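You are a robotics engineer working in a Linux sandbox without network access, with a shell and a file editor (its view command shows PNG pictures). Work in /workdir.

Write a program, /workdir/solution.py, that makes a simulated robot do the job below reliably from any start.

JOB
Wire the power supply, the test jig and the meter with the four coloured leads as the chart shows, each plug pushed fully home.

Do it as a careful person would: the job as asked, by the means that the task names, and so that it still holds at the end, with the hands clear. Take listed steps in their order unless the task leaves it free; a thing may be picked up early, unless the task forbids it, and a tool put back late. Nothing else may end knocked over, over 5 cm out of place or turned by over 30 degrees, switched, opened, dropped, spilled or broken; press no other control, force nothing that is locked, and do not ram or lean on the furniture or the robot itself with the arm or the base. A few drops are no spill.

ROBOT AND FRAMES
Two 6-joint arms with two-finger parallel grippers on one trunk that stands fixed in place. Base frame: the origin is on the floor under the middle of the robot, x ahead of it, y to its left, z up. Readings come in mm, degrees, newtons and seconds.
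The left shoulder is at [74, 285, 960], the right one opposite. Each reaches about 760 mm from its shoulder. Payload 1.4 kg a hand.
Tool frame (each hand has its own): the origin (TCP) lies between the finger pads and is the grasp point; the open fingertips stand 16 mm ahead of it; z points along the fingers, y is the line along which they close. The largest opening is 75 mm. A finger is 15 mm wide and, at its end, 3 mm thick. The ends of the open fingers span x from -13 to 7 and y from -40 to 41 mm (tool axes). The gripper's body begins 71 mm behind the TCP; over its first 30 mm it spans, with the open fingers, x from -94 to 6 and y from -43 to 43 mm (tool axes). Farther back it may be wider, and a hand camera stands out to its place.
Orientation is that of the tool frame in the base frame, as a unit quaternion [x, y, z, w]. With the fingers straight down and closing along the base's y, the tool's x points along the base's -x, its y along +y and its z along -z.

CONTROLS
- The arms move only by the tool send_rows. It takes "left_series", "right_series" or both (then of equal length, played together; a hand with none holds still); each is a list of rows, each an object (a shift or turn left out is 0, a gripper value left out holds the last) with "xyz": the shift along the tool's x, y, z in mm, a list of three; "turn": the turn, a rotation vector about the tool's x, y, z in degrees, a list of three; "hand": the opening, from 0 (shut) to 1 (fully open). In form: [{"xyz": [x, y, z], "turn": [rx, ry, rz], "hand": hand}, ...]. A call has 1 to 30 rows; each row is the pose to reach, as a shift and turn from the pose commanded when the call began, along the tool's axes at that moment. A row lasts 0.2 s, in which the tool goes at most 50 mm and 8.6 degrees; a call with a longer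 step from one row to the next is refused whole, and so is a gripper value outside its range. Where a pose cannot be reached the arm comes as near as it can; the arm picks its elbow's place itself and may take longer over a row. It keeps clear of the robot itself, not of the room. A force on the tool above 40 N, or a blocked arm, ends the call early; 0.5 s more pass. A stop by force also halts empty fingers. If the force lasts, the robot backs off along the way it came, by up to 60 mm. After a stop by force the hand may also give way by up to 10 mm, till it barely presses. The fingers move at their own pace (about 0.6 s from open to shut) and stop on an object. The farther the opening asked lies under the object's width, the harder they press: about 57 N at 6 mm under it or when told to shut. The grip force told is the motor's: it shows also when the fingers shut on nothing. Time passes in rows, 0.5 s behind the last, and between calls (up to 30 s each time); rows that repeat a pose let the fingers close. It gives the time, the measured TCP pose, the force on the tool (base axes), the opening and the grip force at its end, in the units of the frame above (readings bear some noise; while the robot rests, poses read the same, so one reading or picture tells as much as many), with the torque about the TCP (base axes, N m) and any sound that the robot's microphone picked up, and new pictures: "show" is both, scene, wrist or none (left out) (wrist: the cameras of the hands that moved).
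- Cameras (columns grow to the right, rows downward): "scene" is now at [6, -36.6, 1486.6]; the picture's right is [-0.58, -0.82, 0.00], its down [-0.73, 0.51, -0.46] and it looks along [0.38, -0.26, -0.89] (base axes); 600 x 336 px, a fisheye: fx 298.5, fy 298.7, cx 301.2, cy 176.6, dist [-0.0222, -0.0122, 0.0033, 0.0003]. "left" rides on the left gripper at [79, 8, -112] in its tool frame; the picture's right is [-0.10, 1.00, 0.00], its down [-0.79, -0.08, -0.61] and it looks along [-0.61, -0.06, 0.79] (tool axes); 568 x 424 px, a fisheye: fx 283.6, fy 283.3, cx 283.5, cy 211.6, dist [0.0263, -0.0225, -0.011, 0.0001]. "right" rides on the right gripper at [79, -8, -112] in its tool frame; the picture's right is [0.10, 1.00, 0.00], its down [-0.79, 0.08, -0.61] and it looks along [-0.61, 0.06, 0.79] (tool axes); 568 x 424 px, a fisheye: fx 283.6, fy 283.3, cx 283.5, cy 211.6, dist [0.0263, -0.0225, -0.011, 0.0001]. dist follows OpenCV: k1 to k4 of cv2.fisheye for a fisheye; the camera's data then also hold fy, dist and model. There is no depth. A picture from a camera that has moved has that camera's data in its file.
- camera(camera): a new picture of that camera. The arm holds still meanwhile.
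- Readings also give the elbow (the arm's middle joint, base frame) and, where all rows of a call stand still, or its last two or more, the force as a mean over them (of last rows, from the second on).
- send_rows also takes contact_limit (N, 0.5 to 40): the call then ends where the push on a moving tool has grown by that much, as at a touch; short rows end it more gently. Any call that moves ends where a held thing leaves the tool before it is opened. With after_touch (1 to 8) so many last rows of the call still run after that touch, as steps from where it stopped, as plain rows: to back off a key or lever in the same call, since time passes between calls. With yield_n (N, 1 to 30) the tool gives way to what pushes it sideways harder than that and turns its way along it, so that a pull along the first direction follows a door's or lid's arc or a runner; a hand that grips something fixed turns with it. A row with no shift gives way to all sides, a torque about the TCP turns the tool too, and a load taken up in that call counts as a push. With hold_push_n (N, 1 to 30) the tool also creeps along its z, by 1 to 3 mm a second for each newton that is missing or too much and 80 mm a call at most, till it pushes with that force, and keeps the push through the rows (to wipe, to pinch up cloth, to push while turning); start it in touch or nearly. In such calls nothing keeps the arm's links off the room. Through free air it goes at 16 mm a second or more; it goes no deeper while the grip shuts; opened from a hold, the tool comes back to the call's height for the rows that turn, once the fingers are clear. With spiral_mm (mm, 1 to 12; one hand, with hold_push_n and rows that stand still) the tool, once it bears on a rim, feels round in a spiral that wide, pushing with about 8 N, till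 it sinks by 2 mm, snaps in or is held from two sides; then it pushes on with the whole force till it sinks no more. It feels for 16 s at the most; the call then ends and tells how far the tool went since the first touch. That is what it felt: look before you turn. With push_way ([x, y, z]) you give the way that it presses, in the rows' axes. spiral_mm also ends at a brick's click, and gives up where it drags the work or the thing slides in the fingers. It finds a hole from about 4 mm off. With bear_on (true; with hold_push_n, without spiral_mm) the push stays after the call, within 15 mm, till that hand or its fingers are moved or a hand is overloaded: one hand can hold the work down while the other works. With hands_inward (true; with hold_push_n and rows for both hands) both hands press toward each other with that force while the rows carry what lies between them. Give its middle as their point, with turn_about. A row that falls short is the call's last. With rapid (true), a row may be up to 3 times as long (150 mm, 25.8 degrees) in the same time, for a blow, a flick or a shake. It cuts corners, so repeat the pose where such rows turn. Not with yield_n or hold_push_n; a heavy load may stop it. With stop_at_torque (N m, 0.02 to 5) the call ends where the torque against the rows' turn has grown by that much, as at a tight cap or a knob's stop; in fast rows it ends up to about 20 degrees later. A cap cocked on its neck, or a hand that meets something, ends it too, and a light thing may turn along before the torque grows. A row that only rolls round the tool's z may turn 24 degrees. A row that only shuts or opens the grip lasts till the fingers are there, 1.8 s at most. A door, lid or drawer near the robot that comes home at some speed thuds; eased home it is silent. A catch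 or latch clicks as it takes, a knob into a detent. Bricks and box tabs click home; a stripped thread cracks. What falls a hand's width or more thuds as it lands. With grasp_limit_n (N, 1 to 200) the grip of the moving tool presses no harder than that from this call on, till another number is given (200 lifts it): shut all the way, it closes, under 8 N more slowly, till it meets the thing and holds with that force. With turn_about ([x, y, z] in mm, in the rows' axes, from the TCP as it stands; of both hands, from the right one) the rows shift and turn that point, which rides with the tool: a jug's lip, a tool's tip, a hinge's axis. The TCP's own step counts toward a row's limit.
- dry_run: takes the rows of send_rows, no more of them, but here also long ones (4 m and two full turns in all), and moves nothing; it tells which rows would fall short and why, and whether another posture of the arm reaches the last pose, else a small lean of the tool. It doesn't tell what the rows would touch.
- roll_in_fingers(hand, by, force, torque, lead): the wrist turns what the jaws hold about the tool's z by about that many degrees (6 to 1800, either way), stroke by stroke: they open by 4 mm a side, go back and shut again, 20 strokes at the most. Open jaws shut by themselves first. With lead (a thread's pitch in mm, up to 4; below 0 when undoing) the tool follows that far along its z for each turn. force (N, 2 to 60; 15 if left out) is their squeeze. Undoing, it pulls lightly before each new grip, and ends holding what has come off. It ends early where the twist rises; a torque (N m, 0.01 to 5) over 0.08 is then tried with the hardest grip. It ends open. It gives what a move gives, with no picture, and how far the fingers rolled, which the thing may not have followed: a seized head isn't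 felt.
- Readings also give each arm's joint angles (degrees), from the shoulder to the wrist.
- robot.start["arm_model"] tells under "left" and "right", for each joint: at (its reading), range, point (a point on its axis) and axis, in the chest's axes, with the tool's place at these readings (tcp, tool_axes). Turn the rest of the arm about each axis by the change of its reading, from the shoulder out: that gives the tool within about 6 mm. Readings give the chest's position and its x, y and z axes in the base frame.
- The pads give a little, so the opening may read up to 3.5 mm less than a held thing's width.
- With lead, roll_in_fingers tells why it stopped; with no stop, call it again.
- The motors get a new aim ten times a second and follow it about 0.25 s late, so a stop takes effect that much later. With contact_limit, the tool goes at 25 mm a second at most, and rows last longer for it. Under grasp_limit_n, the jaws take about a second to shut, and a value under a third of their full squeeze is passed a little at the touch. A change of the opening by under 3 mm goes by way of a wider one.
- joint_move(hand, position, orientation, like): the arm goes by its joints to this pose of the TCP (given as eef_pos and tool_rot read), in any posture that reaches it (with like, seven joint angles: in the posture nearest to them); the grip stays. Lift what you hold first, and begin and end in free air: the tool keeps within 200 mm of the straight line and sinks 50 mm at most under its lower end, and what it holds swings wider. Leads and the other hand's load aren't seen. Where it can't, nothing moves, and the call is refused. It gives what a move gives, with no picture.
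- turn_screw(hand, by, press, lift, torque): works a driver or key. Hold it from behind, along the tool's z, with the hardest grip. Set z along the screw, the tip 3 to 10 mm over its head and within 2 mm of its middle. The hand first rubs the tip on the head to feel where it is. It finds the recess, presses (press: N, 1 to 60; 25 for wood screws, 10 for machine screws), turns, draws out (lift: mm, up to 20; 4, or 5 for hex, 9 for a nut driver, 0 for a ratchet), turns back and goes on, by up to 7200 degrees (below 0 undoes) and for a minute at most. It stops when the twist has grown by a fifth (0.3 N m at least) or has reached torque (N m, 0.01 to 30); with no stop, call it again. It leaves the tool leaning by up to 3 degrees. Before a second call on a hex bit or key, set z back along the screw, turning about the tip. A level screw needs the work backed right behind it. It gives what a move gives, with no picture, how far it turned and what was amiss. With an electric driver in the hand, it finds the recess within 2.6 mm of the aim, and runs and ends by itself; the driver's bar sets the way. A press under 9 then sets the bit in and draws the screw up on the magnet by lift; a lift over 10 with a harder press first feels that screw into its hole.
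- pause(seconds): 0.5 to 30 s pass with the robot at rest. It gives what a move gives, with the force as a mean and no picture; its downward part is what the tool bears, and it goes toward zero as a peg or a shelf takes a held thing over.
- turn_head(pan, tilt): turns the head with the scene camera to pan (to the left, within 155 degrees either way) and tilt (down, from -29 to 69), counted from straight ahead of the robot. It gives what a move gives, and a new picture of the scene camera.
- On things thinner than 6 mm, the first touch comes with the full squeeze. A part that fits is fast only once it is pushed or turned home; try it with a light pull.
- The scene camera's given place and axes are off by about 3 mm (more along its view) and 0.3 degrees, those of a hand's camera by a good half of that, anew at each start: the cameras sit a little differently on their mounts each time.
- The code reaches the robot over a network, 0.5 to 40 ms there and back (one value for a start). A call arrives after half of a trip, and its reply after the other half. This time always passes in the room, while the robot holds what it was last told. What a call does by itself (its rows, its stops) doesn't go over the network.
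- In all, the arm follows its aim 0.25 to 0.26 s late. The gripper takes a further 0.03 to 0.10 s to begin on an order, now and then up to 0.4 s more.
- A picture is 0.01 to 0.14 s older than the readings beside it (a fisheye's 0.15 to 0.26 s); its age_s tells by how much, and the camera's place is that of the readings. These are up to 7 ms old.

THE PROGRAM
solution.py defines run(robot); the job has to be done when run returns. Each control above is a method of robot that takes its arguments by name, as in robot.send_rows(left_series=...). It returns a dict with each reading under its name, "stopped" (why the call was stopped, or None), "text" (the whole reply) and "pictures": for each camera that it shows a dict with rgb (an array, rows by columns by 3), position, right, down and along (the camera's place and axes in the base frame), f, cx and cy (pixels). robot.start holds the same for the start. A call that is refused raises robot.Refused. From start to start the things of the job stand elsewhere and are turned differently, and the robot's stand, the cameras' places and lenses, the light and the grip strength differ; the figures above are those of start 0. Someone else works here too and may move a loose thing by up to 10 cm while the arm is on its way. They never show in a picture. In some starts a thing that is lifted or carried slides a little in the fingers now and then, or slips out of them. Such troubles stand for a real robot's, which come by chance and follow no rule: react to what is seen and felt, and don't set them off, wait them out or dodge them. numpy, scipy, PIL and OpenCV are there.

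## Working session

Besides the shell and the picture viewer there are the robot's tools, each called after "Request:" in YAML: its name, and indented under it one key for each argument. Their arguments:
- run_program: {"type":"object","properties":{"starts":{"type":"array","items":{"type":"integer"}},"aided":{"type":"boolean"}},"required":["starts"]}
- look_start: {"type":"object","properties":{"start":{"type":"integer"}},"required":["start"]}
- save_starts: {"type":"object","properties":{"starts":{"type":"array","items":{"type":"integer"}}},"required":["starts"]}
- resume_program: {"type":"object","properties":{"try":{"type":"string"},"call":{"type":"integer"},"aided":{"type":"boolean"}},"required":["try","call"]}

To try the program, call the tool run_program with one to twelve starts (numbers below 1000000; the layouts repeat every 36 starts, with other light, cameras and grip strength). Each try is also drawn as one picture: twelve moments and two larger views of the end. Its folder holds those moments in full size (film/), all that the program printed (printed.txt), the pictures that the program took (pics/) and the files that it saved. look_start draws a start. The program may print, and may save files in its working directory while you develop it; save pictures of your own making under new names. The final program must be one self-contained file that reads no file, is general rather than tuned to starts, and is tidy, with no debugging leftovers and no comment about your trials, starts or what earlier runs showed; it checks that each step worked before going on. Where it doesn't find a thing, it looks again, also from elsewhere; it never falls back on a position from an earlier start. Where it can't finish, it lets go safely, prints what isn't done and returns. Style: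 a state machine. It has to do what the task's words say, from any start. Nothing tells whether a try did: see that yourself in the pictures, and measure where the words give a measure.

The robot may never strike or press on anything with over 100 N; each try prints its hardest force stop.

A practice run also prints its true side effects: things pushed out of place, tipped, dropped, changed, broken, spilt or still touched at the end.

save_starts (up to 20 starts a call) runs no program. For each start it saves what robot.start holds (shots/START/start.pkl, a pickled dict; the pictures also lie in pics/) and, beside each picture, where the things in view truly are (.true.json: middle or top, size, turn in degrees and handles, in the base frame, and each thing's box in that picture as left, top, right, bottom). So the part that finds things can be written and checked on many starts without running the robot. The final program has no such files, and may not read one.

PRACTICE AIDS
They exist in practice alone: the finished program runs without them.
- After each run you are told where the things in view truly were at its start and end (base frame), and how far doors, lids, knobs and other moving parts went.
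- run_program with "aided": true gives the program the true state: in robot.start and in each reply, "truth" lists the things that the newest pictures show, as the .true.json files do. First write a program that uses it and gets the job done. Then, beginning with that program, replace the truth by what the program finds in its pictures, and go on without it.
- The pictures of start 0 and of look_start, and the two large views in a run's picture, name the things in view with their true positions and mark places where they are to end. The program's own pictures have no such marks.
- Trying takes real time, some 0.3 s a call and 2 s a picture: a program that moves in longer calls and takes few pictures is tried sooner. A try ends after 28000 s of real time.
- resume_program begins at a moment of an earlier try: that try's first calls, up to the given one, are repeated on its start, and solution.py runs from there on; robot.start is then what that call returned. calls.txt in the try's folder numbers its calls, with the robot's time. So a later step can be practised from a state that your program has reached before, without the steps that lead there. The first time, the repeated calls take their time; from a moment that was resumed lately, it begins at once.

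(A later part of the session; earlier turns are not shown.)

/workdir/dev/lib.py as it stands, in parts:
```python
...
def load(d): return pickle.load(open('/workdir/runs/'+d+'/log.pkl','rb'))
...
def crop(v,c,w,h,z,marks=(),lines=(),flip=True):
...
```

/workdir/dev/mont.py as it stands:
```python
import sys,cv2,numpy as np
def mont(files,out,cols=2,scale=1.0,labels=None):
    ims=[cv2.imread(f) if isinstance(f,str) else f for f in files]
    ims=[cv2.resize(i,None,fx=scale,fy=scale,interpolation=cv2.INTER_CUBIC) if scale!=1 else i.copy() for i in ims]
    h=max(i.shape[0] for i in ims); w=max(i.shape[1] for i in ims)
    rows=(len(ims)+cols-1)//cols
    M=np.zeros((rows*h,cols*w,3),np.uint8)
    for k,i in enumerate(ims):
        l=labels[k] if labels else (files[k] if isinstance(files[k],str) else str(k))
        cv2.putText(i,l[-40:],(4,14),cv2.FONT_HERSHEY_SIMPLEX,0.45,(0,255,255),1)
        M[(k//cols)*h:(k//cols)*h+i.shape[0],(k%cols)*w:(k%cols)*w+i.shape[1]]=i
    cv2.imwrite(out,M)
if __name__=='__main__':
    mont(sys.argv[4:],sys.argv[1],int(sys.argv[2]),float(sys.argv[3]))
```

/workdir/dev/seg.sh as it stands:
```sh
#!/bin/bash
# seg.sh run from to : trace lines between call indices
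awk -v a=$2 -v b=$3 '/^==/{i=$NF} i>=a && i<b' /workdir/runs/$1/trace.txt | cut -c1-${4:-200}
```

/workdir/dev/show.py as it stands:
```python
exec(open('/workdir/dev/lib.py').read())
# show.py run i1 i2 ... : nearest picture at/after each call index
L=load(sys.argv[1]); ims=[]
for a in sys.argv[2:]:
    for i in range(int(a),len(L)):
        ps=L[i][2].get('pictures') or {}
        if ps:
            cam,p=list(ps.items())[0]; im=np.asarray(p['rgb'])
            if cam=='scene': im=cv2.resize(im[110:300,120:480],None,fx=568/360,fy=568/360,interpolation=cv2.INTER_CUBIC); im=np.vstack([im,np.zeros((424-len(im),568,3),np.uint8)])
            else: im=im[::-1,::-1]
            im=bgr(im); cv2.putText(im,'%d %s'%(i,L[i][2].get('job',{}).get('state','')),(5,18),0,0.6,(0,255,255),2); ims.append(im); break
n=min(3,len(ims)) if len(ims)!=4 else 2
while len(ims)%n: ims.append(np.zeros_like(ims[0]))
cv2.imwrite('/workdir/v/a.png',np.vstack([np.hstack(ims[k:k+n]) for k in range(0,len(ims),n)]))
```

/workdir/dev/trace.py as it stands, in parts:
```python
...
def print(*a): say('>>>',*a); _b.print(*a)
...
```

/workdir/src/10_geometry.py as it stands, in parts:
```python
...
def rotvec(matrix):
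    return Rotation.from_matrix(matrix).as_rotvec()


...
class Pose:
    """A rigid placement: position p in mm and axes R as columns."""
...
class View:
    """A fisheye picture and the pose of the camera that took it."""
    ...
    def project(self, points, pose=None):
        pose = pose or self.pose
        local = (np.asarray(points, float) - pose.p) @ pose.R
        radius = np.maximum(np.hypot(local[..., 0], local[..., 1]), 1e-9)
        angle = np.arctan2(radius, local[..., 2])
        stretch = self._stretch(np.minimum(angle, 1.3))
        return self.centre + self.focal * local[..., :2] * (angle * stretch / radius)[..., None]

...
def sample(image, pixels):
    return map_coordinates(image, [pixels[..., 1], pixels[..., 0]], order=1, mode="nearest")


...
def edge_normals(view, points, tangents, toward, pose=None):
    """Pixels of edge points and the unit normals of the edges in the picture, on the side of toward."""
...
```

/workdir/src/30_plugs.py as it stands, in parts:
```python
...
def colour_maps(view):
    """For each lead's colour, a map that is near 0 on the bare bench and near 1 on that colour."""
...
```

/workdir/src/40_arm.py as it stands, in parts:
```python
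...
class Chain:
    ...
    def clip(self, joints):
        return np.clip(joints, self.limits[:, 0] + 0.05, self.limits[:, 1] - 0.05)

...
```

View /workdir/v/a.png

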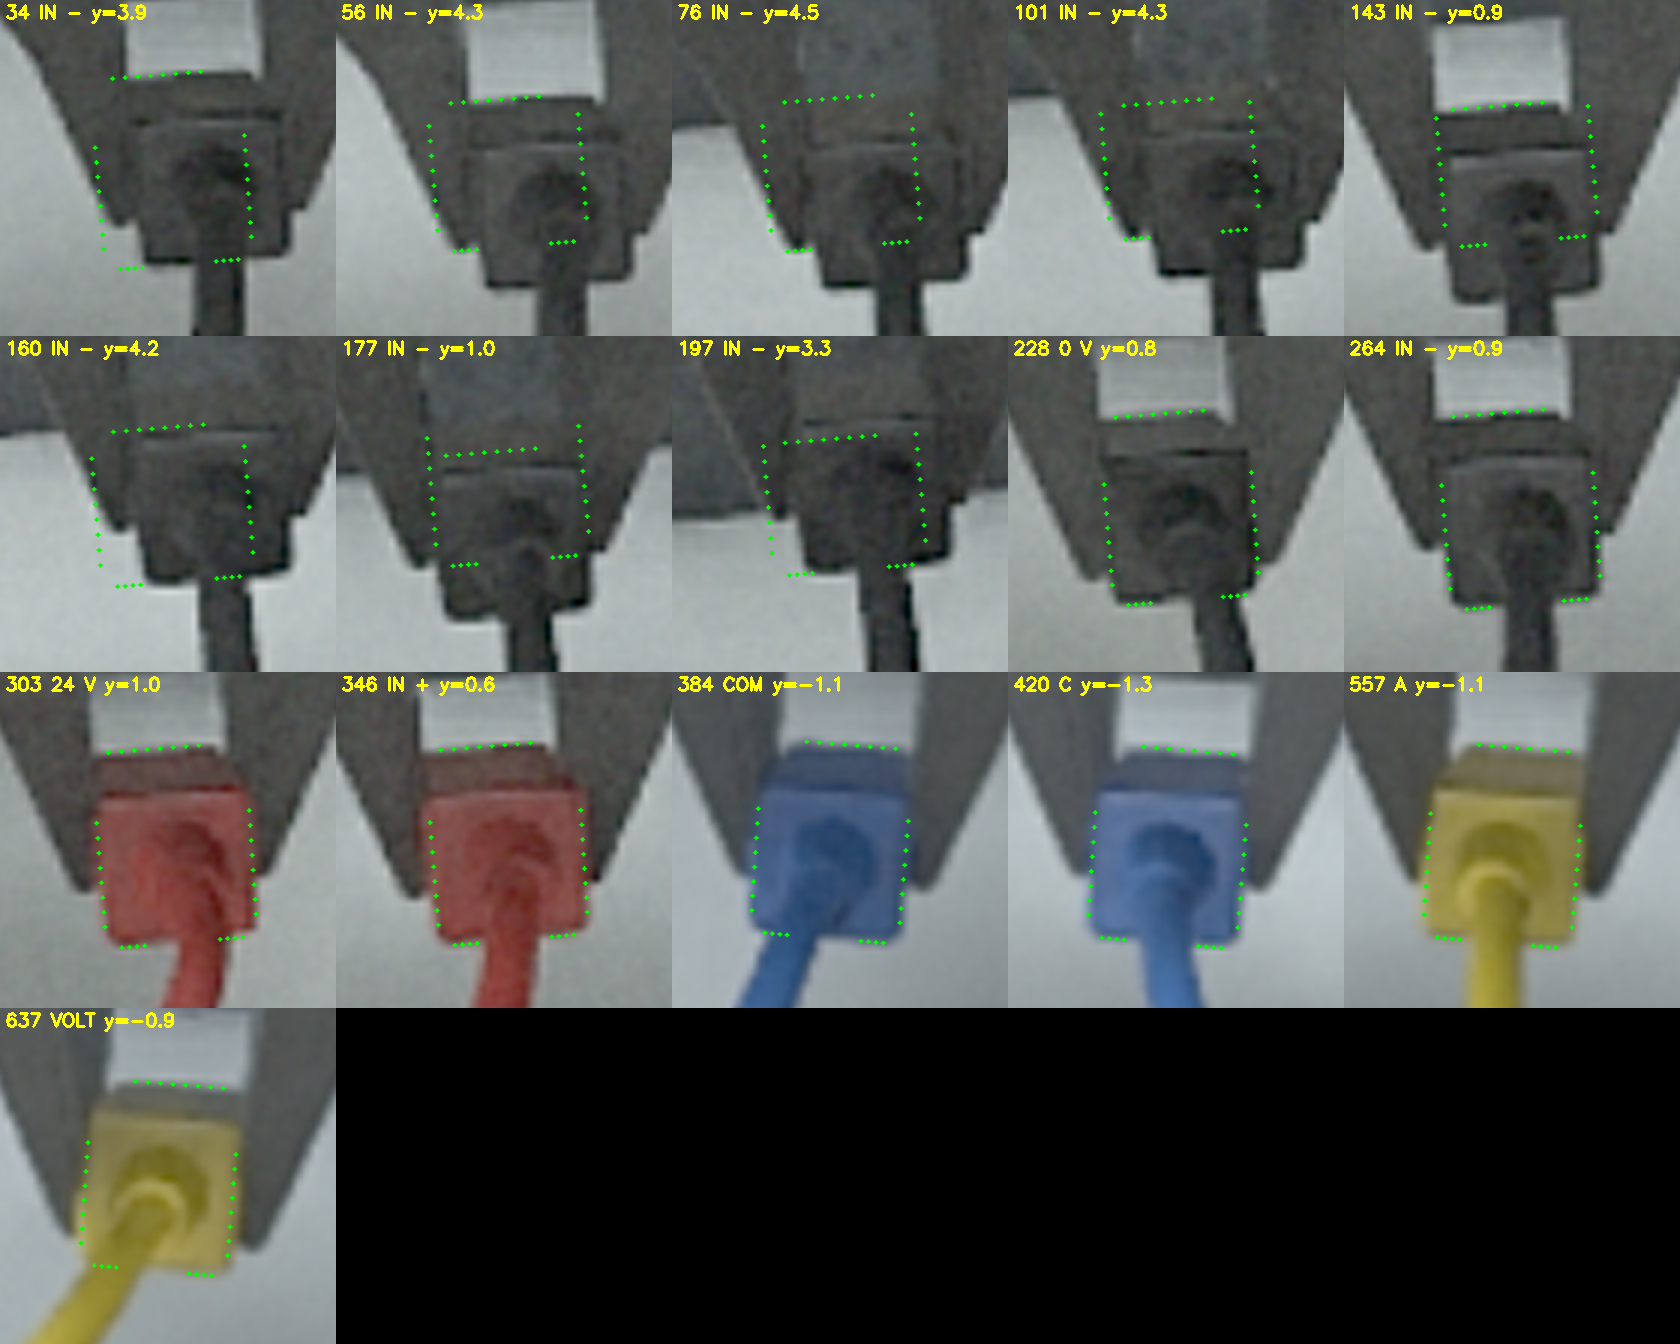

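```bash
cd /workdir && cat > /tmp/a.py <<'E'
exec(open('/workdir/dev/lib.py').read())
L=load('026_start12')
for i in (125,126,127,242,243,244,323,324,325):
    n,k,r=L[i]; print(i,n,r['job']['state'],r.get('left_joint angles'),r.get('left_eef_pos'),r.get('left_ft_force'),np.degrees(r['lag'][1]) if 'lag' in r else '',[l for l in r['text'].split('\n') if 'reach' in l])
E
python3 /tmp/a.py; dev/seg.sh 026_start10 212 270 150; dev/seg.sh 026_start8 131 172 150;  dev/seg.sh 026_start7 350 380 150
```

```text
125 send_rows PUT_DOWN [37.0, 33.2, 0.0, 150.4, -51.9, 121.6, 21.0] [382.6, 148.8, 752.8] [-5.8, 4.2, 26.0] [ 0.28  3.71 -0.73 -5.51  1.37  1.19] []
126 send_rows PUT_DOWN [36.9, 33.2, 0.0, 150.4, -51.9, 121.3, 20.8] [382.9, 149.3, 752.8] [-0.2, -0.1, 1.4] [ 0.  0. -0.  0.  0.  0.] ["left hand out of reach, approached as far as the arm can: row 1 (row 1: the arm can't take that pose from this posture; short by 0.0 mm and 3.0 degrees)"]
127 send_rows PUT_DOWN [38.2, 13.6, 0.0, 149.5, -31.4, 122.3, 21.6] [381.9, 142.5, 820.9] [1.0, 2.2, -6.1] [ 0.49 -3.79  0.97  1.61  1.04  0.72] []
242 send_rows PRESS [-3.6, 24.2, 0.0, 136.0, -23.5, 89.1, -2.5] [460.0, 324.6, 786.0] [-3.3, -0.1, 1.3] [-0.09 -0.43 -0.95 -2.67 -0.41 -0.26] []
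243 send_rows RELEASE [-3.5, 24.1, 0.0, 136.0, -23.3, 89.2, -2.4] [459.5, 324.1, 785.6] [-1.0, -0.9, -0.3] [-0. -0. -0.  0. -0. -0.] ["left hand out of reach, approached as far as the arm can: row 1 (row 1: the arm can't take that pose from this posture; short by 0.0 mm and 4.0 degrees)"]
244 send_rows RELEASE [-4.3, 5.6, 0.0, 133.8, -3.2, 88.8, -2.8] [444.3, 327.9, 872.0] [0.2, -1.3, -4.4] [-0.29 -2.63  4.42 -2.81 -0.65 -0.67] []
323 send_rows PRESS [23.5, 35.7, 0.0, 128.3, -24.7, 136.1, -15.1] [464.0, 263.6, 790.5] [-4.0, 0.5, 1.6] [-0.07 -0.12 -0.73 -2.94 -0.1  -0.02] []
324 send_rows RELEASE [23.5, 35.7, 0.0, 128.4, -24.6, 136.1, -15.2] [463.5, 263.8, 790.3] [-0.5, -0.7, 0.3] [-0.  0.  0. -0. -0. -0.] ["left hand out of reach, approached as far as the arm can: row 1 (row 1: the arm can't take that pose from this posture; short by 0.0 mm and 4.0 degrees)"]
325 send_rows RELEASE [32.5, 25.2, 0.0, 123.0, -1.2, 141.5, -4.9] [443.8, 212.6, 852.1] [1.7, 3.0, -5.2] [ 0.9  -2.63  3.26 -2.02  1.56  1.03] []
== SURVEY blue COM right i 212
   find blue 0.59[-137 60 75] 0.19[-78 -266 127] 0.18[-85 -239 -67] 0.16[-140 -1 -83] 0.13[-152 -31 -98]
   find yellow 0.50[-148 -387 -38] 0.34[-76 -248 135]
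   loose {'blue': ['[-137 60 75]'], 'yellow': ['[-148 -387 -38]', '[-76 -248 135]']}
== CHOOSE blue COM right i 215
== AIM blue C left i 215
     look 217 True [0.5 0.0 -0.3 -0.1 -0.0 0.1] 
   find blue 0.64[-138 61 75] 0.25[-86 -255 -67] 0.23[-144 -5 -90] 0.22[-123 -125 -67] 0.22[-135 -82 97]
   fit_plug blue [-138.5 60.1 6.2] hd 74 d [-0.6 0.2 0.0] [0.9 3.0 -1.1] share 0.86 loc True
   clutter 47 lean -8
== SHIFT blue C left i 218
   lower True 7 [0.7 -0.6 2.4]
   shifted to [-195 9 74]
== AIM blue C left i 234
     look 236 True [1.7 0.3 -0.1 -0.2 -0.2 0.2] 
   find blue 0.62[-188 -0 82] 0.22[-205 -65 -105] 0.22[-196 -79 68] 0.21[-203 -106 75] 0.21[-183 -203 -53]
   fit_plug blue [-188.6 1.0 6.4] hd 81 d [1.0 1.1 0.3] [-4.2 3.6 -0.9] share 0.95 loc True
   clutter 0 lean -8
== SHIFT blue C left i 239
   lower True 1 [0.8 -0.7 0.0]
   shifted to [-160 1 40]
== AIM blue C left i 251
     look 254 True [-0.5 -1.1 -0.9 0.1 0.1 -0.3] 
   find blue 0.63[-162 2 68] 0.22[-192 -175 112] 0.21[-190 -60 -112] 0.21[-192 -173 -67] 0.21[-195 -109 75]
   fit_plug blue [-163.1 3.3 6.2] hd 72 d [0.8 1.7 0.1] [1.0 2.5 4.4] share 0.86 loc True
   clutter 0 lean -8
== SHIFT blue C left i 257
   lower True 1 [0.8 -1.0 0.3]
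   shifted to [-160 -27 40]
== AIM blue C left i 268
     look 270 True [-1.1 -0.1 -0.8 0.0 0.2 -0.1] 
   find blue 0.67[-163 -22 68] 0.22[-197 -85 -120] 0.19[-200 -208 -60] 0.19[-210 -146 75] 0.19[-180 -254 -60]
   fit_plug blue [-162.4 -21.9 6.5] hd 66 d [-0.1 -0.8 0.3] [0.4 3.6 -1.1] share 0.84 loc True
   clutter 0 lean -8
== SURVEY red 24 V left i 131
   find red 0.60[-146 -70 -60] 0.25[-34 229 -165] 0.15[-165 185 68] 0.15[-133 213 -165] 0.13[-179 -23 -67]
   find blue 0.65[-94 -192 -8] 0.57[-67 -44 -8] 0.20[-134 -33 172] 0.18[-162 -24 165] 0.18[-220 -178 172]
   find yellow 0.55[-54 -271 23] 0.47[-105 -130 23] 0.12[-240 -173 68]
   loose {'red': ['[-146 -70 -60]'], 'blue': ['[-94 -192 -8]', '[-67 -44 -8]'], 'yellow': ['[-54 -271 23]', '[-105 -130 23]']}
== CHOOSE red 24 V left i 134
== AIM red IN + right i 134
     look 136 True [4.2 0.3 2.3 -0.2 -0.1 0.1] 
   find red 0.63[-145 -70 -60] 0.24[-167 168 -105] 0.17[-36 282 165] 0.17[-137 218 45] 0.17[-63 276 172]
   fit_plug red [-145.3 -70.8 6.4] hd -60 d [0.4 -0.9 0.3] [-1.1 2.9 0.3] share 0.84 loc True
   clutter 12 lean -8
== AIM red IN + left i 140
     look 146 True [-1.0 0.0 -1.1 -0.3 0.3 0.2] 
   find red 0.64[-145 -70 -60] 0.24[-166 170 -105] 0.23[-185 154 -120] 0.22[-205 120 -128] 0.22[-212 45 -90]
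   fit_plug red [-145.2 -70.7 6.3] hd -60 d [-0.1 -0.6 0.2] [-1.6 2.5 0.5] share 0.84 loc True
   clutter 12 lean -8
== AIM red IN + left i 149
     look 155 True [-0.7 1.8 -0.2 0.1 0.0 0.2] 
   find red 0.68[-145 -70 -60] 0.24[-167 195 75] 0.24[-185 154 -120] 0.22[-184 128 53] 0.17[-138 218 45]
   fit_plug red [-145.3 -70.8 6.4] hd -60 d [0.4 -0.9 0.3] [-0.8 2.7 0.4] share 0.84 loc True
   clutter 13 lean -9
== AIM red IN + left i 158
     look 164 True [-0.6 0.5 -0.6 -0.1 0.2 0.2] 
   find red 0.67[-145 -70 -60] 0.24[-166 170 -105] 0.24[-171 -16 120] 0.23[-205 62 97] 0.23[-185 154 -120]
   fit_plug red [-145.2 -70.8 6.4] hd -59 d [0.4 -0.8 0.3] [-0.9 3.7 0.7] share 0.84 loc True
   clutter 13 lean -9
== AIM red IN + left i 167
     look 173 True [-0.7 -0.2 -1.1 -0.1 0.3 -0.1] 
   find red 0.66[-145 -70 -60] 0.24[-166 170 -105] 0.22[-204 123 -128] 0.18[-144 212 53] 0.17[-41 281 172]
   fit_plug red [-145.3 -70.9 6.5] hd -60 d [0.5 -0.9 0.3] [-0.8 3.4 0.1] share 0.84 loc True
   clutter 14 lean -8
== SURVEY yellow A right i 350
   find yellow 0.52[-99 -348 -75]
   loose {'yellow': ['[-99 -348 -75]']}
== CHOOSE yellow A right i 353
== AIM yellow VOLT right i 353
     look 355 True [0.4 -0.6 0.0 0.0 -0.0 0.1] 
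   find yellow 0.58[-100 -349 -75] 0.34[-157 -201 -98] 0.24[-152 -237 135] 0.22[-141 -144 75] 0.21[-127 -279 120]
   fit_plug yellow [-100.4 -349.6 6.2] hd -77 d [0.6 -0.1 0.1] [-1.4 3.6 -2.1] share 0.86 loc True
   clutter 0 lean -8
== GRASP yellow VOLT right i 358
     look 359 True [0.9 -0.8 -0.1 0.4 -0.4 -0.1] 
   fit_plug yellow [-98.8 -351.4 5.8] hd -78 d [2.1 1.2 -0.3] [3.1 -1.1 -0.4] share 0.98 loc True
   lower False 7 [10.3 -4.2 10.6]
>>> yellow plug for VOLT: the way down is blocked
   held [0.7 1.0 -0.3] open 20.7
== AIM yellow VOLT right i 369
     look 371 True [0.3 0.1 -0.1 0.1 -0.0 0.1] 
   find yellow 0.56[-101 -349 -75] 0.31[-158 -203 -98] 0.24[-151 -241 135] 0.23[-160 -202 112] 0.21[-125 -286 112]
   fit_plug yellow [-101.3 -348.9 6.2] hd -74 d [-0.3 -0.2 0.1] [-1.3 3.1 0.6] share 0.86 loc True
   clutter 0 lean -8
== GRASP yellow VOLT right i 374
     look 375 True [0.0 -0.6 -0.0 0.1 -0.2 -0.1] 
   fit_plug yellow [-99.4 -350.8 5.8] hd -75 d [2.3 1.3 -0.4] [4.1 -0.8 -0.8] share 0.89 loc True
   lower True 5 [0.7 -0.3 0.3]
   held [-0.8 1.0 -0.3] open 12.0
```

```bash
cd /workdir && cat > /tmp/a.py <<'E'
exec(open('/workdir/dev/lib.py').read())
L=load('026_start12')
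for i in (242,243,244,323,324,325):
    n,k,r=L[i]; print(i,r['t'],r.get('left_opening'),len(k['left_series']))
print(L[243][2]['text'])
L=load('026_start7')
for i in list(range(358,369))+list(range(374,383)):
    n,k,r=L[i]
    if n=='send_rows': print(i,r['state']['right']['pose'][0],r.get('right_joint angles'),r.get('right_ft_force'),np.degrees(r['lag'][1]) if 'lag' in r else '',[l for l in r['text'].split('\n') if 'reach' in l])
E
python3 /tmp/a.py; python3 dev/show.py 026_start7 355 359 371 375
```

```text
242 458.8 11.8 7
243 460.1 27.8 4
244 463.1 27.8 12
323 600.5 11.8 6
324 602.1 27.8 4
325 605.0 27.8 12
t: 460.1
left_eef_pos: [459.5, 324.1, 785.6]
left_tool_rot: [-0.006, 0.93, 0.013, 0.368]
left_ft_force: [-1.0, -0.9, -0.3]
left_mean force: [-1.09, -0.49, 0.82]
left_ft_torque: [-0.03, -0.03, -0.01]
left_opening: 27.8
left_gripper_force: 0.1
left_joint angles: [-3.5, 24.1, 0.0, 136.0, -23.3, 89.2, -2.4]
left_elbow: [188.2, 307.9, 1201.2]
left hand out of reach, approached as far as the arm can: row 1 (row 1: the arm can't take that pose from this posture; short by 0.0 mm and 4.0 degrees)
right_eef_pos: [200.8, -537.9, 998.3]
right_tool_rot: [0.398, 0.917, 0.002, 0.039]
right_ft_force: [-0.5, -0.1, -0.9]
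right_mean force: [-0.05, 0.01, 0.16]
right_ft_torque: [0.02, -0.01, 0.01]
right_opening: 75.0
right_gripper_force: 0.1
right_joint angles: [-59.2, 7.3, 0.0, 92.1, 77.2, 87.2, -12.1]
right_elbow: [87.0, -345.8, 1222.1]
left joints allow a turn about the tool's z of: [120.0, -120.0]
chest position: [-0.2, 0.1, 960.1]
chest axes: [[1.0, 0.0, 0.0], [0.0, 1.0, 0.0], [0.0, 0.0, 1.0]]
head pan, tilt: [0.1, 55.1]
stops so far: 1, the hardest at 44 N
358 [-109.65 -319.36   30.92] [20.6, 33.8, 0.0, 118.7, 36.9, 135.3, 102.4] [0.5, -1.4, 2.9] [ 0.12  0.68  0.95 -1.1   0.44  0.12] []
360 [-103.97 -322.15   15.88] [19.9, 36.9, 0.0, 118.4, 33.6, 136.2, 102.0] [-5.8, -1.4, 4.7] [-0.58  1.1  -1.01 -0.67  1.34 -0.29] []
361 [-111.16 -326.57   27.55] [19.7, 34.3, 0.0, 119.6, 35.8, 136.4, 102.1] [2.5, 4.0, -3.9] [-0.63 -1.49  0.18  0.77  1.05  0.33] []
362 [-103.73 -324.09   17.  ] [19.7, 36.7, 0.0, 118.5, 33.6, 136.4, 102.0] [-5.0, -2.6, 3.6] [-0.57  0.96 -0.65 -1.02  1.09 -0.62] []
363 [-111.44 -327.66   27.54] [19.7, 34.4, 0.0, 119.4, 36.1, 136.6, 102.1] [3.0, 3.5, -4.5] [-0.5  -1.8   0.73  0.23  0.94 -0.16] []
364 [-108.42 -326.25   15.64] [20.1, 36.3, 0.0, 119.9, 32.8, 136.6, 101.9] [0.6, -0.3, 5.0] [ 0.29  1.17  0.48 -0.42  0.91 -0.48] []
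365 [-106.23 -325.63   30.77] [19.7, 33.9, 0.0, 119.2, 35.6, 136.6, 102.0] [-1.0, 0.3, -4.9] [-0.5  -1.04 -1.68  1.22  0.86  0.57] []
366 [ -95.43 -328.96   27.21] [20.2, 36.1, 0.0, 117.8, 34.3, 139.7, 102.4] [-4.2, -5.0, 7.7] [ 0.22  1.59 -0.1  -1.42 -2.23  0.32] []
367 [ -95.34 -328.93   27.22] [20.2, 36.1, 0.0, 117.8, 34.3, 139.8, 102.4] [-4.0, -5.0, 7.3] [ 0.22  1.58 -0.08 -1.43 -2.23  0.33] []
368 [ -94.77 -329.18   88.47] [19.8, 26.5, 0.0, 115.3, 45.6, 139.9, 101.8] [0.3, 1.8, -4.3] [-0.49 -1.22 -1.49  1.23 -0.11 -0.21] []
374 [-111.59 -319.29   32.35] [21.0, 31.9, 0.0, 121.7, 32.9, 135.8, 98.4] [0.8, -0.8, 3.0] [ 0.21  1.17  0.51 -0.52  0.52  0.81] []
376 [-105.64 -322.04   15.83] [20.2, 35.7, 0.0, 120.8, 30.0, 136.6, 98.7] [-5.7, -1.1, 3.5] [-0.58  1.08 -1.01 -0.57  1.28  0.95] []
377 [-111.37 -325.56   28.12] [20.1, 33.1, 0.0, 121.5, 32.7, 136.7, 99.0] [4.2, 3.3, -4.8] [-0.59 -1.37  0.27  0.96  1.14  0.55] []
378 [-105.12 -323.91   16.73] [20.0, 35.4, 0.0, 121.1, 29.8, 136.7, 99.0] [-6.3, -1.8, 3.3] [-0.5   1.09 -0.96 -0.4   1.08  0.51] []
379 [-113.74 -326.93   27.58] [20.3, 33.1, 0.0, 121.9, 32.7, 136.8, 98.9] [3.9, 0.9, -4.1] [ 0.28 -1.62  0.41  0.56  0.93 -0.12] []
380 [-106.7  -324.8    16.85] [20.0, 35.3, 0.0, 121.3, 29.8, 136.8, 98.6] [-6.0, -2.2, 2.9] [-0.47  0.98 -0.75 -0.71  0.98 -0.28] []
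381 [-106.1  -324.93   16.94] [20.0, 35.3, 0.0, 121.3, 29.6, 137.0, 98.6] [-5.3, -2.4, 3.3] [-0.51  1.01 -0.84 -0.45  0.82 -0.32] []
382 [-106.09 -324.73   77.22] [19.9, 25.2, 0.0, 119.0, 41.7, 136.9, 98.3] [-0.6, 1.2, -4.8] [-0.52 -1.47 -1.28  0.9   0.15 -0.43] []
```

View /workdir/v/a.png

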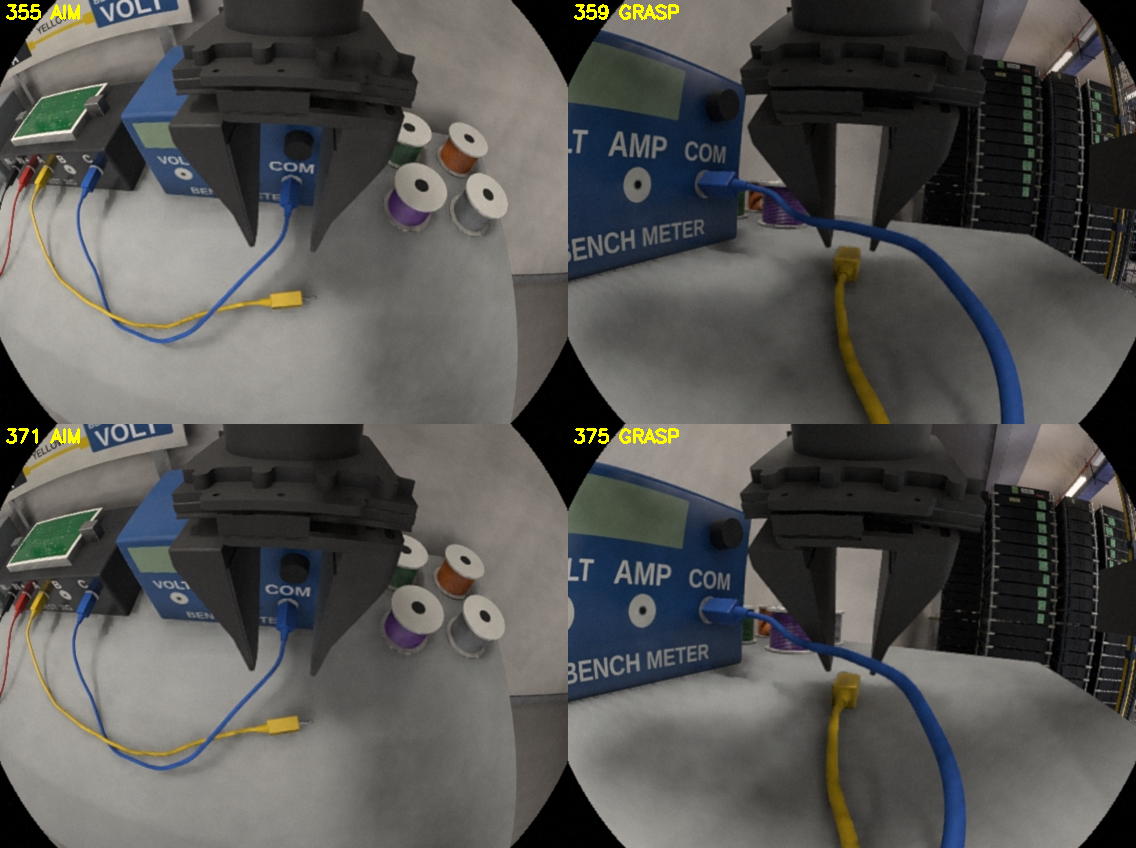

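```bash
cd /workdir && cat > dev/mkheld.py <<'E'
exec(open('/workdir/dev/lib.py').read())
import os
fn='/workdir/dev/held.pkl'
S=pickle.load(open(fn,'rb')) if os.path.exists(fn) else {}
for d in sorted(os.listdir('/workdir/runs')):
    if d<'019' or not os.path.exists(f'/workdir/runs/{d}/log.pkl') or any(k[0]==d for k in S): continue
    L=load(d); last=None
    for i,(n,k,r) in enumerate(L):
        j=r.get('job',{})
        if j.get('state')=='GRASP': last=j['held']
        if j.get('state')=='MEASURE' and 'P' in r.get('note',{}):
            s=k['camera']
            S[d,i]=dict(pic=r['pictures'][s],view=r['view'],mount=r['state'][s]['mount'],side=s,colour=j['colour'],socket=j['socket'],P=r['note']['P'],grasp=last)
pickle.dump(S,open(fn,'wb')); print(len(S))
E
python3 dev/mkheld.py; cat > /tmp/a.py <<'E'
exec(open('/workdir/dev/lib.py').read())
S=pickle.load(open('/workdir/dev/held.pkl','rb'))
for k,s in S.items():
    tool=Pose(*s['view'][:2])@Pose(*s['mount']).inv(); H=GRIP@tool.inv()@Pose(*s['P']); G=GRIP@Pose(*s['grasp'])
    if s['colour']!='black' and k[0]>'024': print(k,s['side'],s['colour'],H.p,'%.1f'%np.degrees(rotvec(H.R))[1],G.p)
E
python3 /tmp/a.py | awk 'NR%2==0' | head -40
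```

```text
149
('024_start0', 197) right red [-0.08 -0.99  0.94] -0.9 [-0.07  0.    0.79]
('024_start0', 287) right blue [-0.2  -1.05  0.41] -1.4 [-0.19 -1.04  0.54]
('024_start0', 370) right yellow [-0.43 -0.69  0.28] -3.0 [-0.4  -1.1   0.12]
('024_start3', 150) left red [-1.42 -1.05 -1.34] -1.4 [-1.42 -1.05 -1.93]
('024_start3', 255) right blue [-3.24 -0.73 -0.96] -1.3 [-3.24 -1.09 -2.13]
('024_start3', 426) right yellow [-2.16 -0.77  0.07] -1.4 [-2.16 -1.   -0.52]
('026_start10', 157) left red [1.28 0.92 0.72] 0.5 [1.28 0.74 1.46]
('026_start10', 362) right blue [-1.92  0.48 -2.1 ] -0.8 [-1.92  0.24 -1.67]
('026_start10', 463) right yellow [-0.1   0.51  1.03] -2.6 [-0.08  0.47  0.43]
('026_start11', 143) left red [-3.21  1.26 -2.13] -0.3 [-3.21  0.95 -2.27]
('026_start11', 222) right blue [-1.78  0.8  -1.08] -1.3 [-1.78  0.74 -2.26]
('026_start11', 315) right yellow [-0.4   0.85  2.46] -1.4 [-0.4   0.9   1.87]
('026_start12', 346) left red [-0.85  0.64  0.1 ] -1.3 [-0.85  0.98  0.82]
('026_start12', 420) right blue [-1.85 -1.29 -0.95] -0.7 [-1.84 -1.11 -1.25]
('026_start12', 637) right yellow [ 1.3  -0.89  1.16] -1.0 [ 1.3  -1.11  0.86]
('026_start13', 187) right red [ 0.05  0.18 -0.03] -1.2 [ 0.05  0.   -0.04]
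('026_start13', 275) right blue [-0.45  0.67  0.29] -2.4 [-0.43 -0.07  0.42]
('026_start3', 105) left red [ 0.42 -0.74 -0.51] 4.3 [ 0.48 -1.17 -0.04]
('026_start3', 178) right blue [-3.49 -1.03 -2.27] -0.4 [-3.49  0.   -1.84]
('026_start3', 255) right blue [-0.96 -0.81 -1.3 ] -1.1 [-0.95 -1.03 -1.02]
('026_start3', 352) right yellow [-0.64 -0.86  1.19] -3.4 [-0.6  -0.94 -0.15]
('026_start7', 167) left red [-1.81  0.26 -0.92] -1.6 [-1.8   0.26 -0.49]
('026_start7', 287) right blue [0.3  1.48 0.85] -1.7 [0.31 1.24 0.98]
('026_start7', 385) right yellow [-0.8   1.51  0.26] -1.9 [-0.79  1.05 -0.34]
('026_start8', 193) left red [-3.1  -0.84 -1.22] -2.1 [-3.09 -0.55 -1.52]
('026_start8', 268) right blue [-1.4  -0.63  0.61] -0.7 [-1.39 -0.62 -0.57]
('026_start8', 356) right yellow [-1.37 -0.46  1.22] -1.4 [-1.36 -0.69  0.48]
('026_start9', 161) left red [-0.94 -1.1  -0.87] -1.1 [-0.93 -1.04 -0.58]
('026_start9', 237) right blue [-1.15 -0.26 -0.3 ] -1.2 [-1.15 -0.19 -0.45]
('026_start9', 325) right yellow [0.5  0.05 0.32] -1.1 [ 0.5  -0.05  0.61]
```

```bash
cd /workdir && cat > src/35_held.py <<'E'
def held_edges():
    """The outline of a held plug in its own hand's camera: points, tangents and the ways into plug or finger.

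    The edges are the top, the bottom, the two sides and, above the plug, the two sides of the gap between the fingers.
    """
    shares = np.linspace(-0.7, 0.7, 8)[:, None] * HALF_WIDTH
    corners = np.array([-0.8, -0.7, -0.6, -0.5, 0.5, 0.6, 0.7, 0.8])[:, None] * HALF_WIDTH
    rear, top, side = -BODY_LENGTH * EX, HALF_WIDTH * EZ, HALF_WIDTH * EY
    flank, gap = rear - 0.5 * top + 0.5 * shares * EZ, 1.5 * top + 0.3 * shares * EZ
    edges = ((top + shares * EY, EY, -EZ), (rear - top + corners * EY, EY, EZ),
             (flank + side, EZ, -EY), (flank - side, EZ, EY), (gap + side, EZ, EY), (gap - side, EZ, -EY))
    return tuple(np.array(column) for column in zip(*edges))


HELD_POINTS, HELD_TANGENTS, HELD_INWARD = held_edges()
HELD_PIVOT = np.array([5.0 - BODY_LENGTH, 0.0, 0.0])


def slid(pose, change):
    """A plug's pose after it has slid sideways and upward by so many mm and nosed down by so many degrees."""
    turn = rot(math.radians(change[2]) * EY)
    return pose @ Pose(HELD_PIVOT - turn @ HELD_PIVOT + (0.0, change[0], change[1]), turn)


def held_outline(view, pose):
    """For each edge of a held plug: its pixels, its inward normals and how the pixels move as the plug slides."""
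    points, shape = HELD_POINTS.reshape(-1, 3), HELD_POINTS.shape[:2] + (2,)
    tangents, inward = (np.repeat(ways, shape[1], axis=0) @ pose.R.T for ways in (HELD_TANGENTS, HELD_INWARD))
    pixels, normals = edge_normals(view, pose(points), tangents, inward)
    effects = np.array([view.project(slid(pose, change)(points)) - pixels for change in np.eye(3)])
    return pixels.reshape(shape), normals.reshape(shape), effects.reshape((3,) + shape)


def fit_held(view, colour, guess, sigma):
    """The pose of the plug between the fingers, near a guess, and how clearly its top and bottom show."""
    maps = colour_maps(view)
    image = maps[colour] + 0.3 * maps["black"]
    trials = np.stack(np.meshgrid(*(np.linspace(-3, 3, count) for count in (13, 25, 25))), axis=-1).reshape(-1, 3)
    pixels, normals, effects = held_outline(view, guess)
    places = pixels + np.tensordot(trials * sigma, effects, 1)
    contrast = sample(image, places + 1.5 * normals) - sample(image, places - 1.5 * normals)
    merits = np.sqrt(np.clip(contrast, 0, 0.8)).mean(axis=2)
    best = (merits.sum(axis=1) - 0.015 * (trials ** 2).sum(axis=1)).argmax()
    pose = slid(guess, trials[best] * sigma)

    pixels, normals, effects = held_outline(view, pose)
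    offsets = np.arange(-4, 4.1, 0.25)
    lines = pixels[:4, :, None] + offsets[:, None] * normals[:4, :, None]
    profiles = np.array([sample(layer, lines).mean(axis=1) for layer in np.moveaxis(view.rgb, -1, 0)])
    steepness = np.linalg.norm(gaussian_filter1d(profiles, 2.8, axis=2, order=1), axis=0)
    found = offsets[np.where(np.abs(offsets) < 1.6, steepness, 0).argmax(axis=1)]
    weights = np.minimum(merits[best, :4] / 0.5, 1.0) ** 2 / 0.3
    effects = (effects * normals).sum(axis=3).mean(axis=2).T[:4]
    change = np.linalg.lstsq(np.vstack([effects * weights[:, None], np.diag(1 / np.array([0.3, 0.4, 1.5]))]),
                             np.r_[found * weights, 0, 0, 0], rcond=None)[0]
    return slid(pose, change), merits[best]


E
cat > dev/t_held2.py <<'E'
exec(open('/workdir/dev/lib.py').read())
S=pickle.load(open('/workdir/dev/held.pkl','rb')); ims=[]; D=[]
for k,s in S.items():
    v=View(s['pic'],Pose(*s['view'][:2])); tool=v.pose@Pose(*s['mount']).inv()
    G=GRIP@Pose(*s['grasp']); G.p[1]=0
    t=time.time(); P,m=fit_held(v,s['colour'],tool@GRIP.inv()@G,np.array([0.9,1.5,3.5])); t=time.time()-t
    old=Pose(*s['P']); d=old.inv()(P(PIN_TIP))-PIN_TIP; H=GRIP@tool.inv()@P
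    D.append(np.r_[d,m])
    if np.abs(d).max()>float(sys.argv[1]) or m[:2].min()<0.4:
        print(k,s['colour'],H.p,'%.1f'%np.degrees(rotvec(H.R))[1],'d',d,m)
        v.rgb=255*(v.rgb/255)**0.55
        im=crop(v,v.project(P(BODY_CENTRE)),56,56,5,[(v.project(P(HELD_POINTS.reshape(-1,3))),(0,255,0))])
        cv2.putText(im,'%s %d y=%.1f'%(k[0].replace('start',''),k[1],H.p[1]),(5,18),0,0.6,(0,255,255),2); ims.append(im)
D=np.array(D); print(np.percentile(D,[5,25,50,75,95],axis=0),t)
while len(ims)%6: ims.append(ims[0]*0)
cv2.imwrite('/workdir/v/a.png',np.vstack([np.hstack(ims[k:k+6]) for k in range(0,len(ims),6)]))
E
python3 dev/t_held2.py 0.7
```

```text
('020_start6', 129) red [-0.44 -0.74  0.57] -6.9 d [-0.05 -0.01  2.65] [0.42 0.56 0.85 0.89 0.44 0.31]
('026_start12', 34) black [0.91 0.68 0.13] -1.5 d [-0.02 -3.27  0.26] [0.89 0.89 0.77 0.76 0.89 0.88]
('026_start12', 56) black [0.91 0.68 0.13] -1.5 d [-0.02 -3.64  2.72] [0.89 0.89 0.76 0.8  0.89 0.89]
('026_start12', 76) black [0.92 0.68 0.24] -1.6 d [-0.02 -3.86  2.67] [0.3  0.89 0.85 0.74 0.45 0.54]
('026_start12', 101) black [0.78 0.74 2.22] -6.5 d [-1.12 -3.61  8.37] [0.23 0.89 0.84 0.76 0.58 0.38]
('026_start12', 143) black [-2.19  0.78 -0.45] -0.8 d [ 0.02 -0.14  3.22] [0.89 0.89 0.89 0.89 0.89 0.89]
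('026_start12', 160) black [-2.2   0.83 -0.12] -1.5 d [ 0.16 -3.38  6.83] [0.37 0.89 0.89 0.89 0.59 0.42]
('026_start12', 177) black [-2.19  0.83 -1.12] 0.9 d [-0.06 -0.18  6.35] [0.18 0.89 0.89 0.89 0.67 0.41]
('026_start12', 197) black [-2.34  0.83 -4.01] 7.4 d [ 1.2  -2.45  4.22] [0.48 0.89 0.89 0.88 0.56 0.57]
('026_start12', 637) yellow [ 1.29 -1.02  1.27] -1.7 d [-0.01 -0.13  0.3 ] [0.54 0.33 0.62 0.54 0.25 0.48]
('026_start13', 34) black [ 0.95 -1.41 -0.3 ] -1.9 d [-0.01 -2.83 -0.01] [0.89 0.88 0.83 0.85 0.89 0.65]
('026_start13', 86) black [ 0.68 -1.3   0.18] -2.0 d [-0.02 -2.6   0.16] [0.89 0.5  0.71 0.82 0.89 0.66]
('026_start13', 224) blue [-4.06 -0.05  0.66] -0.1 d [ 0.    0.01 -0.05] [0.71 0.39 0.79 0.73 0.33 0.46]
('026_start13', 320) yellow [-1.17  0.12  0.19] -0.4 d [-0.    0.11 -0.08] [0.61 0.4  0.63 0.75 0.4  0.46]
('026_start3', 105) red [ 0.46 -1.49 -0.48] 3.8 d [ 0.03 -0.75  0.16] [0.67 0.61 0.45 0.61 0.44 0.35]
('026_start7', 32) black [0.87 0.34 0.82] -1.7 d [-0.02  3.02  0.14] [0.89 0.85 0.61 0.73 0.89 0.81]
[[-0.02 -1.77 -0.24  0.55  0.49  0.52  0.58  0.3   0.36]
 [-0.   -0.06 -0.12  0.66  0.63  0.69  0.73  0.39  0.45]
 [-0.   -0.01 -0.05  0.71  0.76  0.77  0.8   0.48  0.49]
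 [ 0.    0.07  0.05  0.89  0.85  0.83  0.86  0.76  0.66]
 [ 0.01  0.2   1.72  0.89  0.89  0.89  0.89  0.89  0.89]] 0.02578568458557129
```

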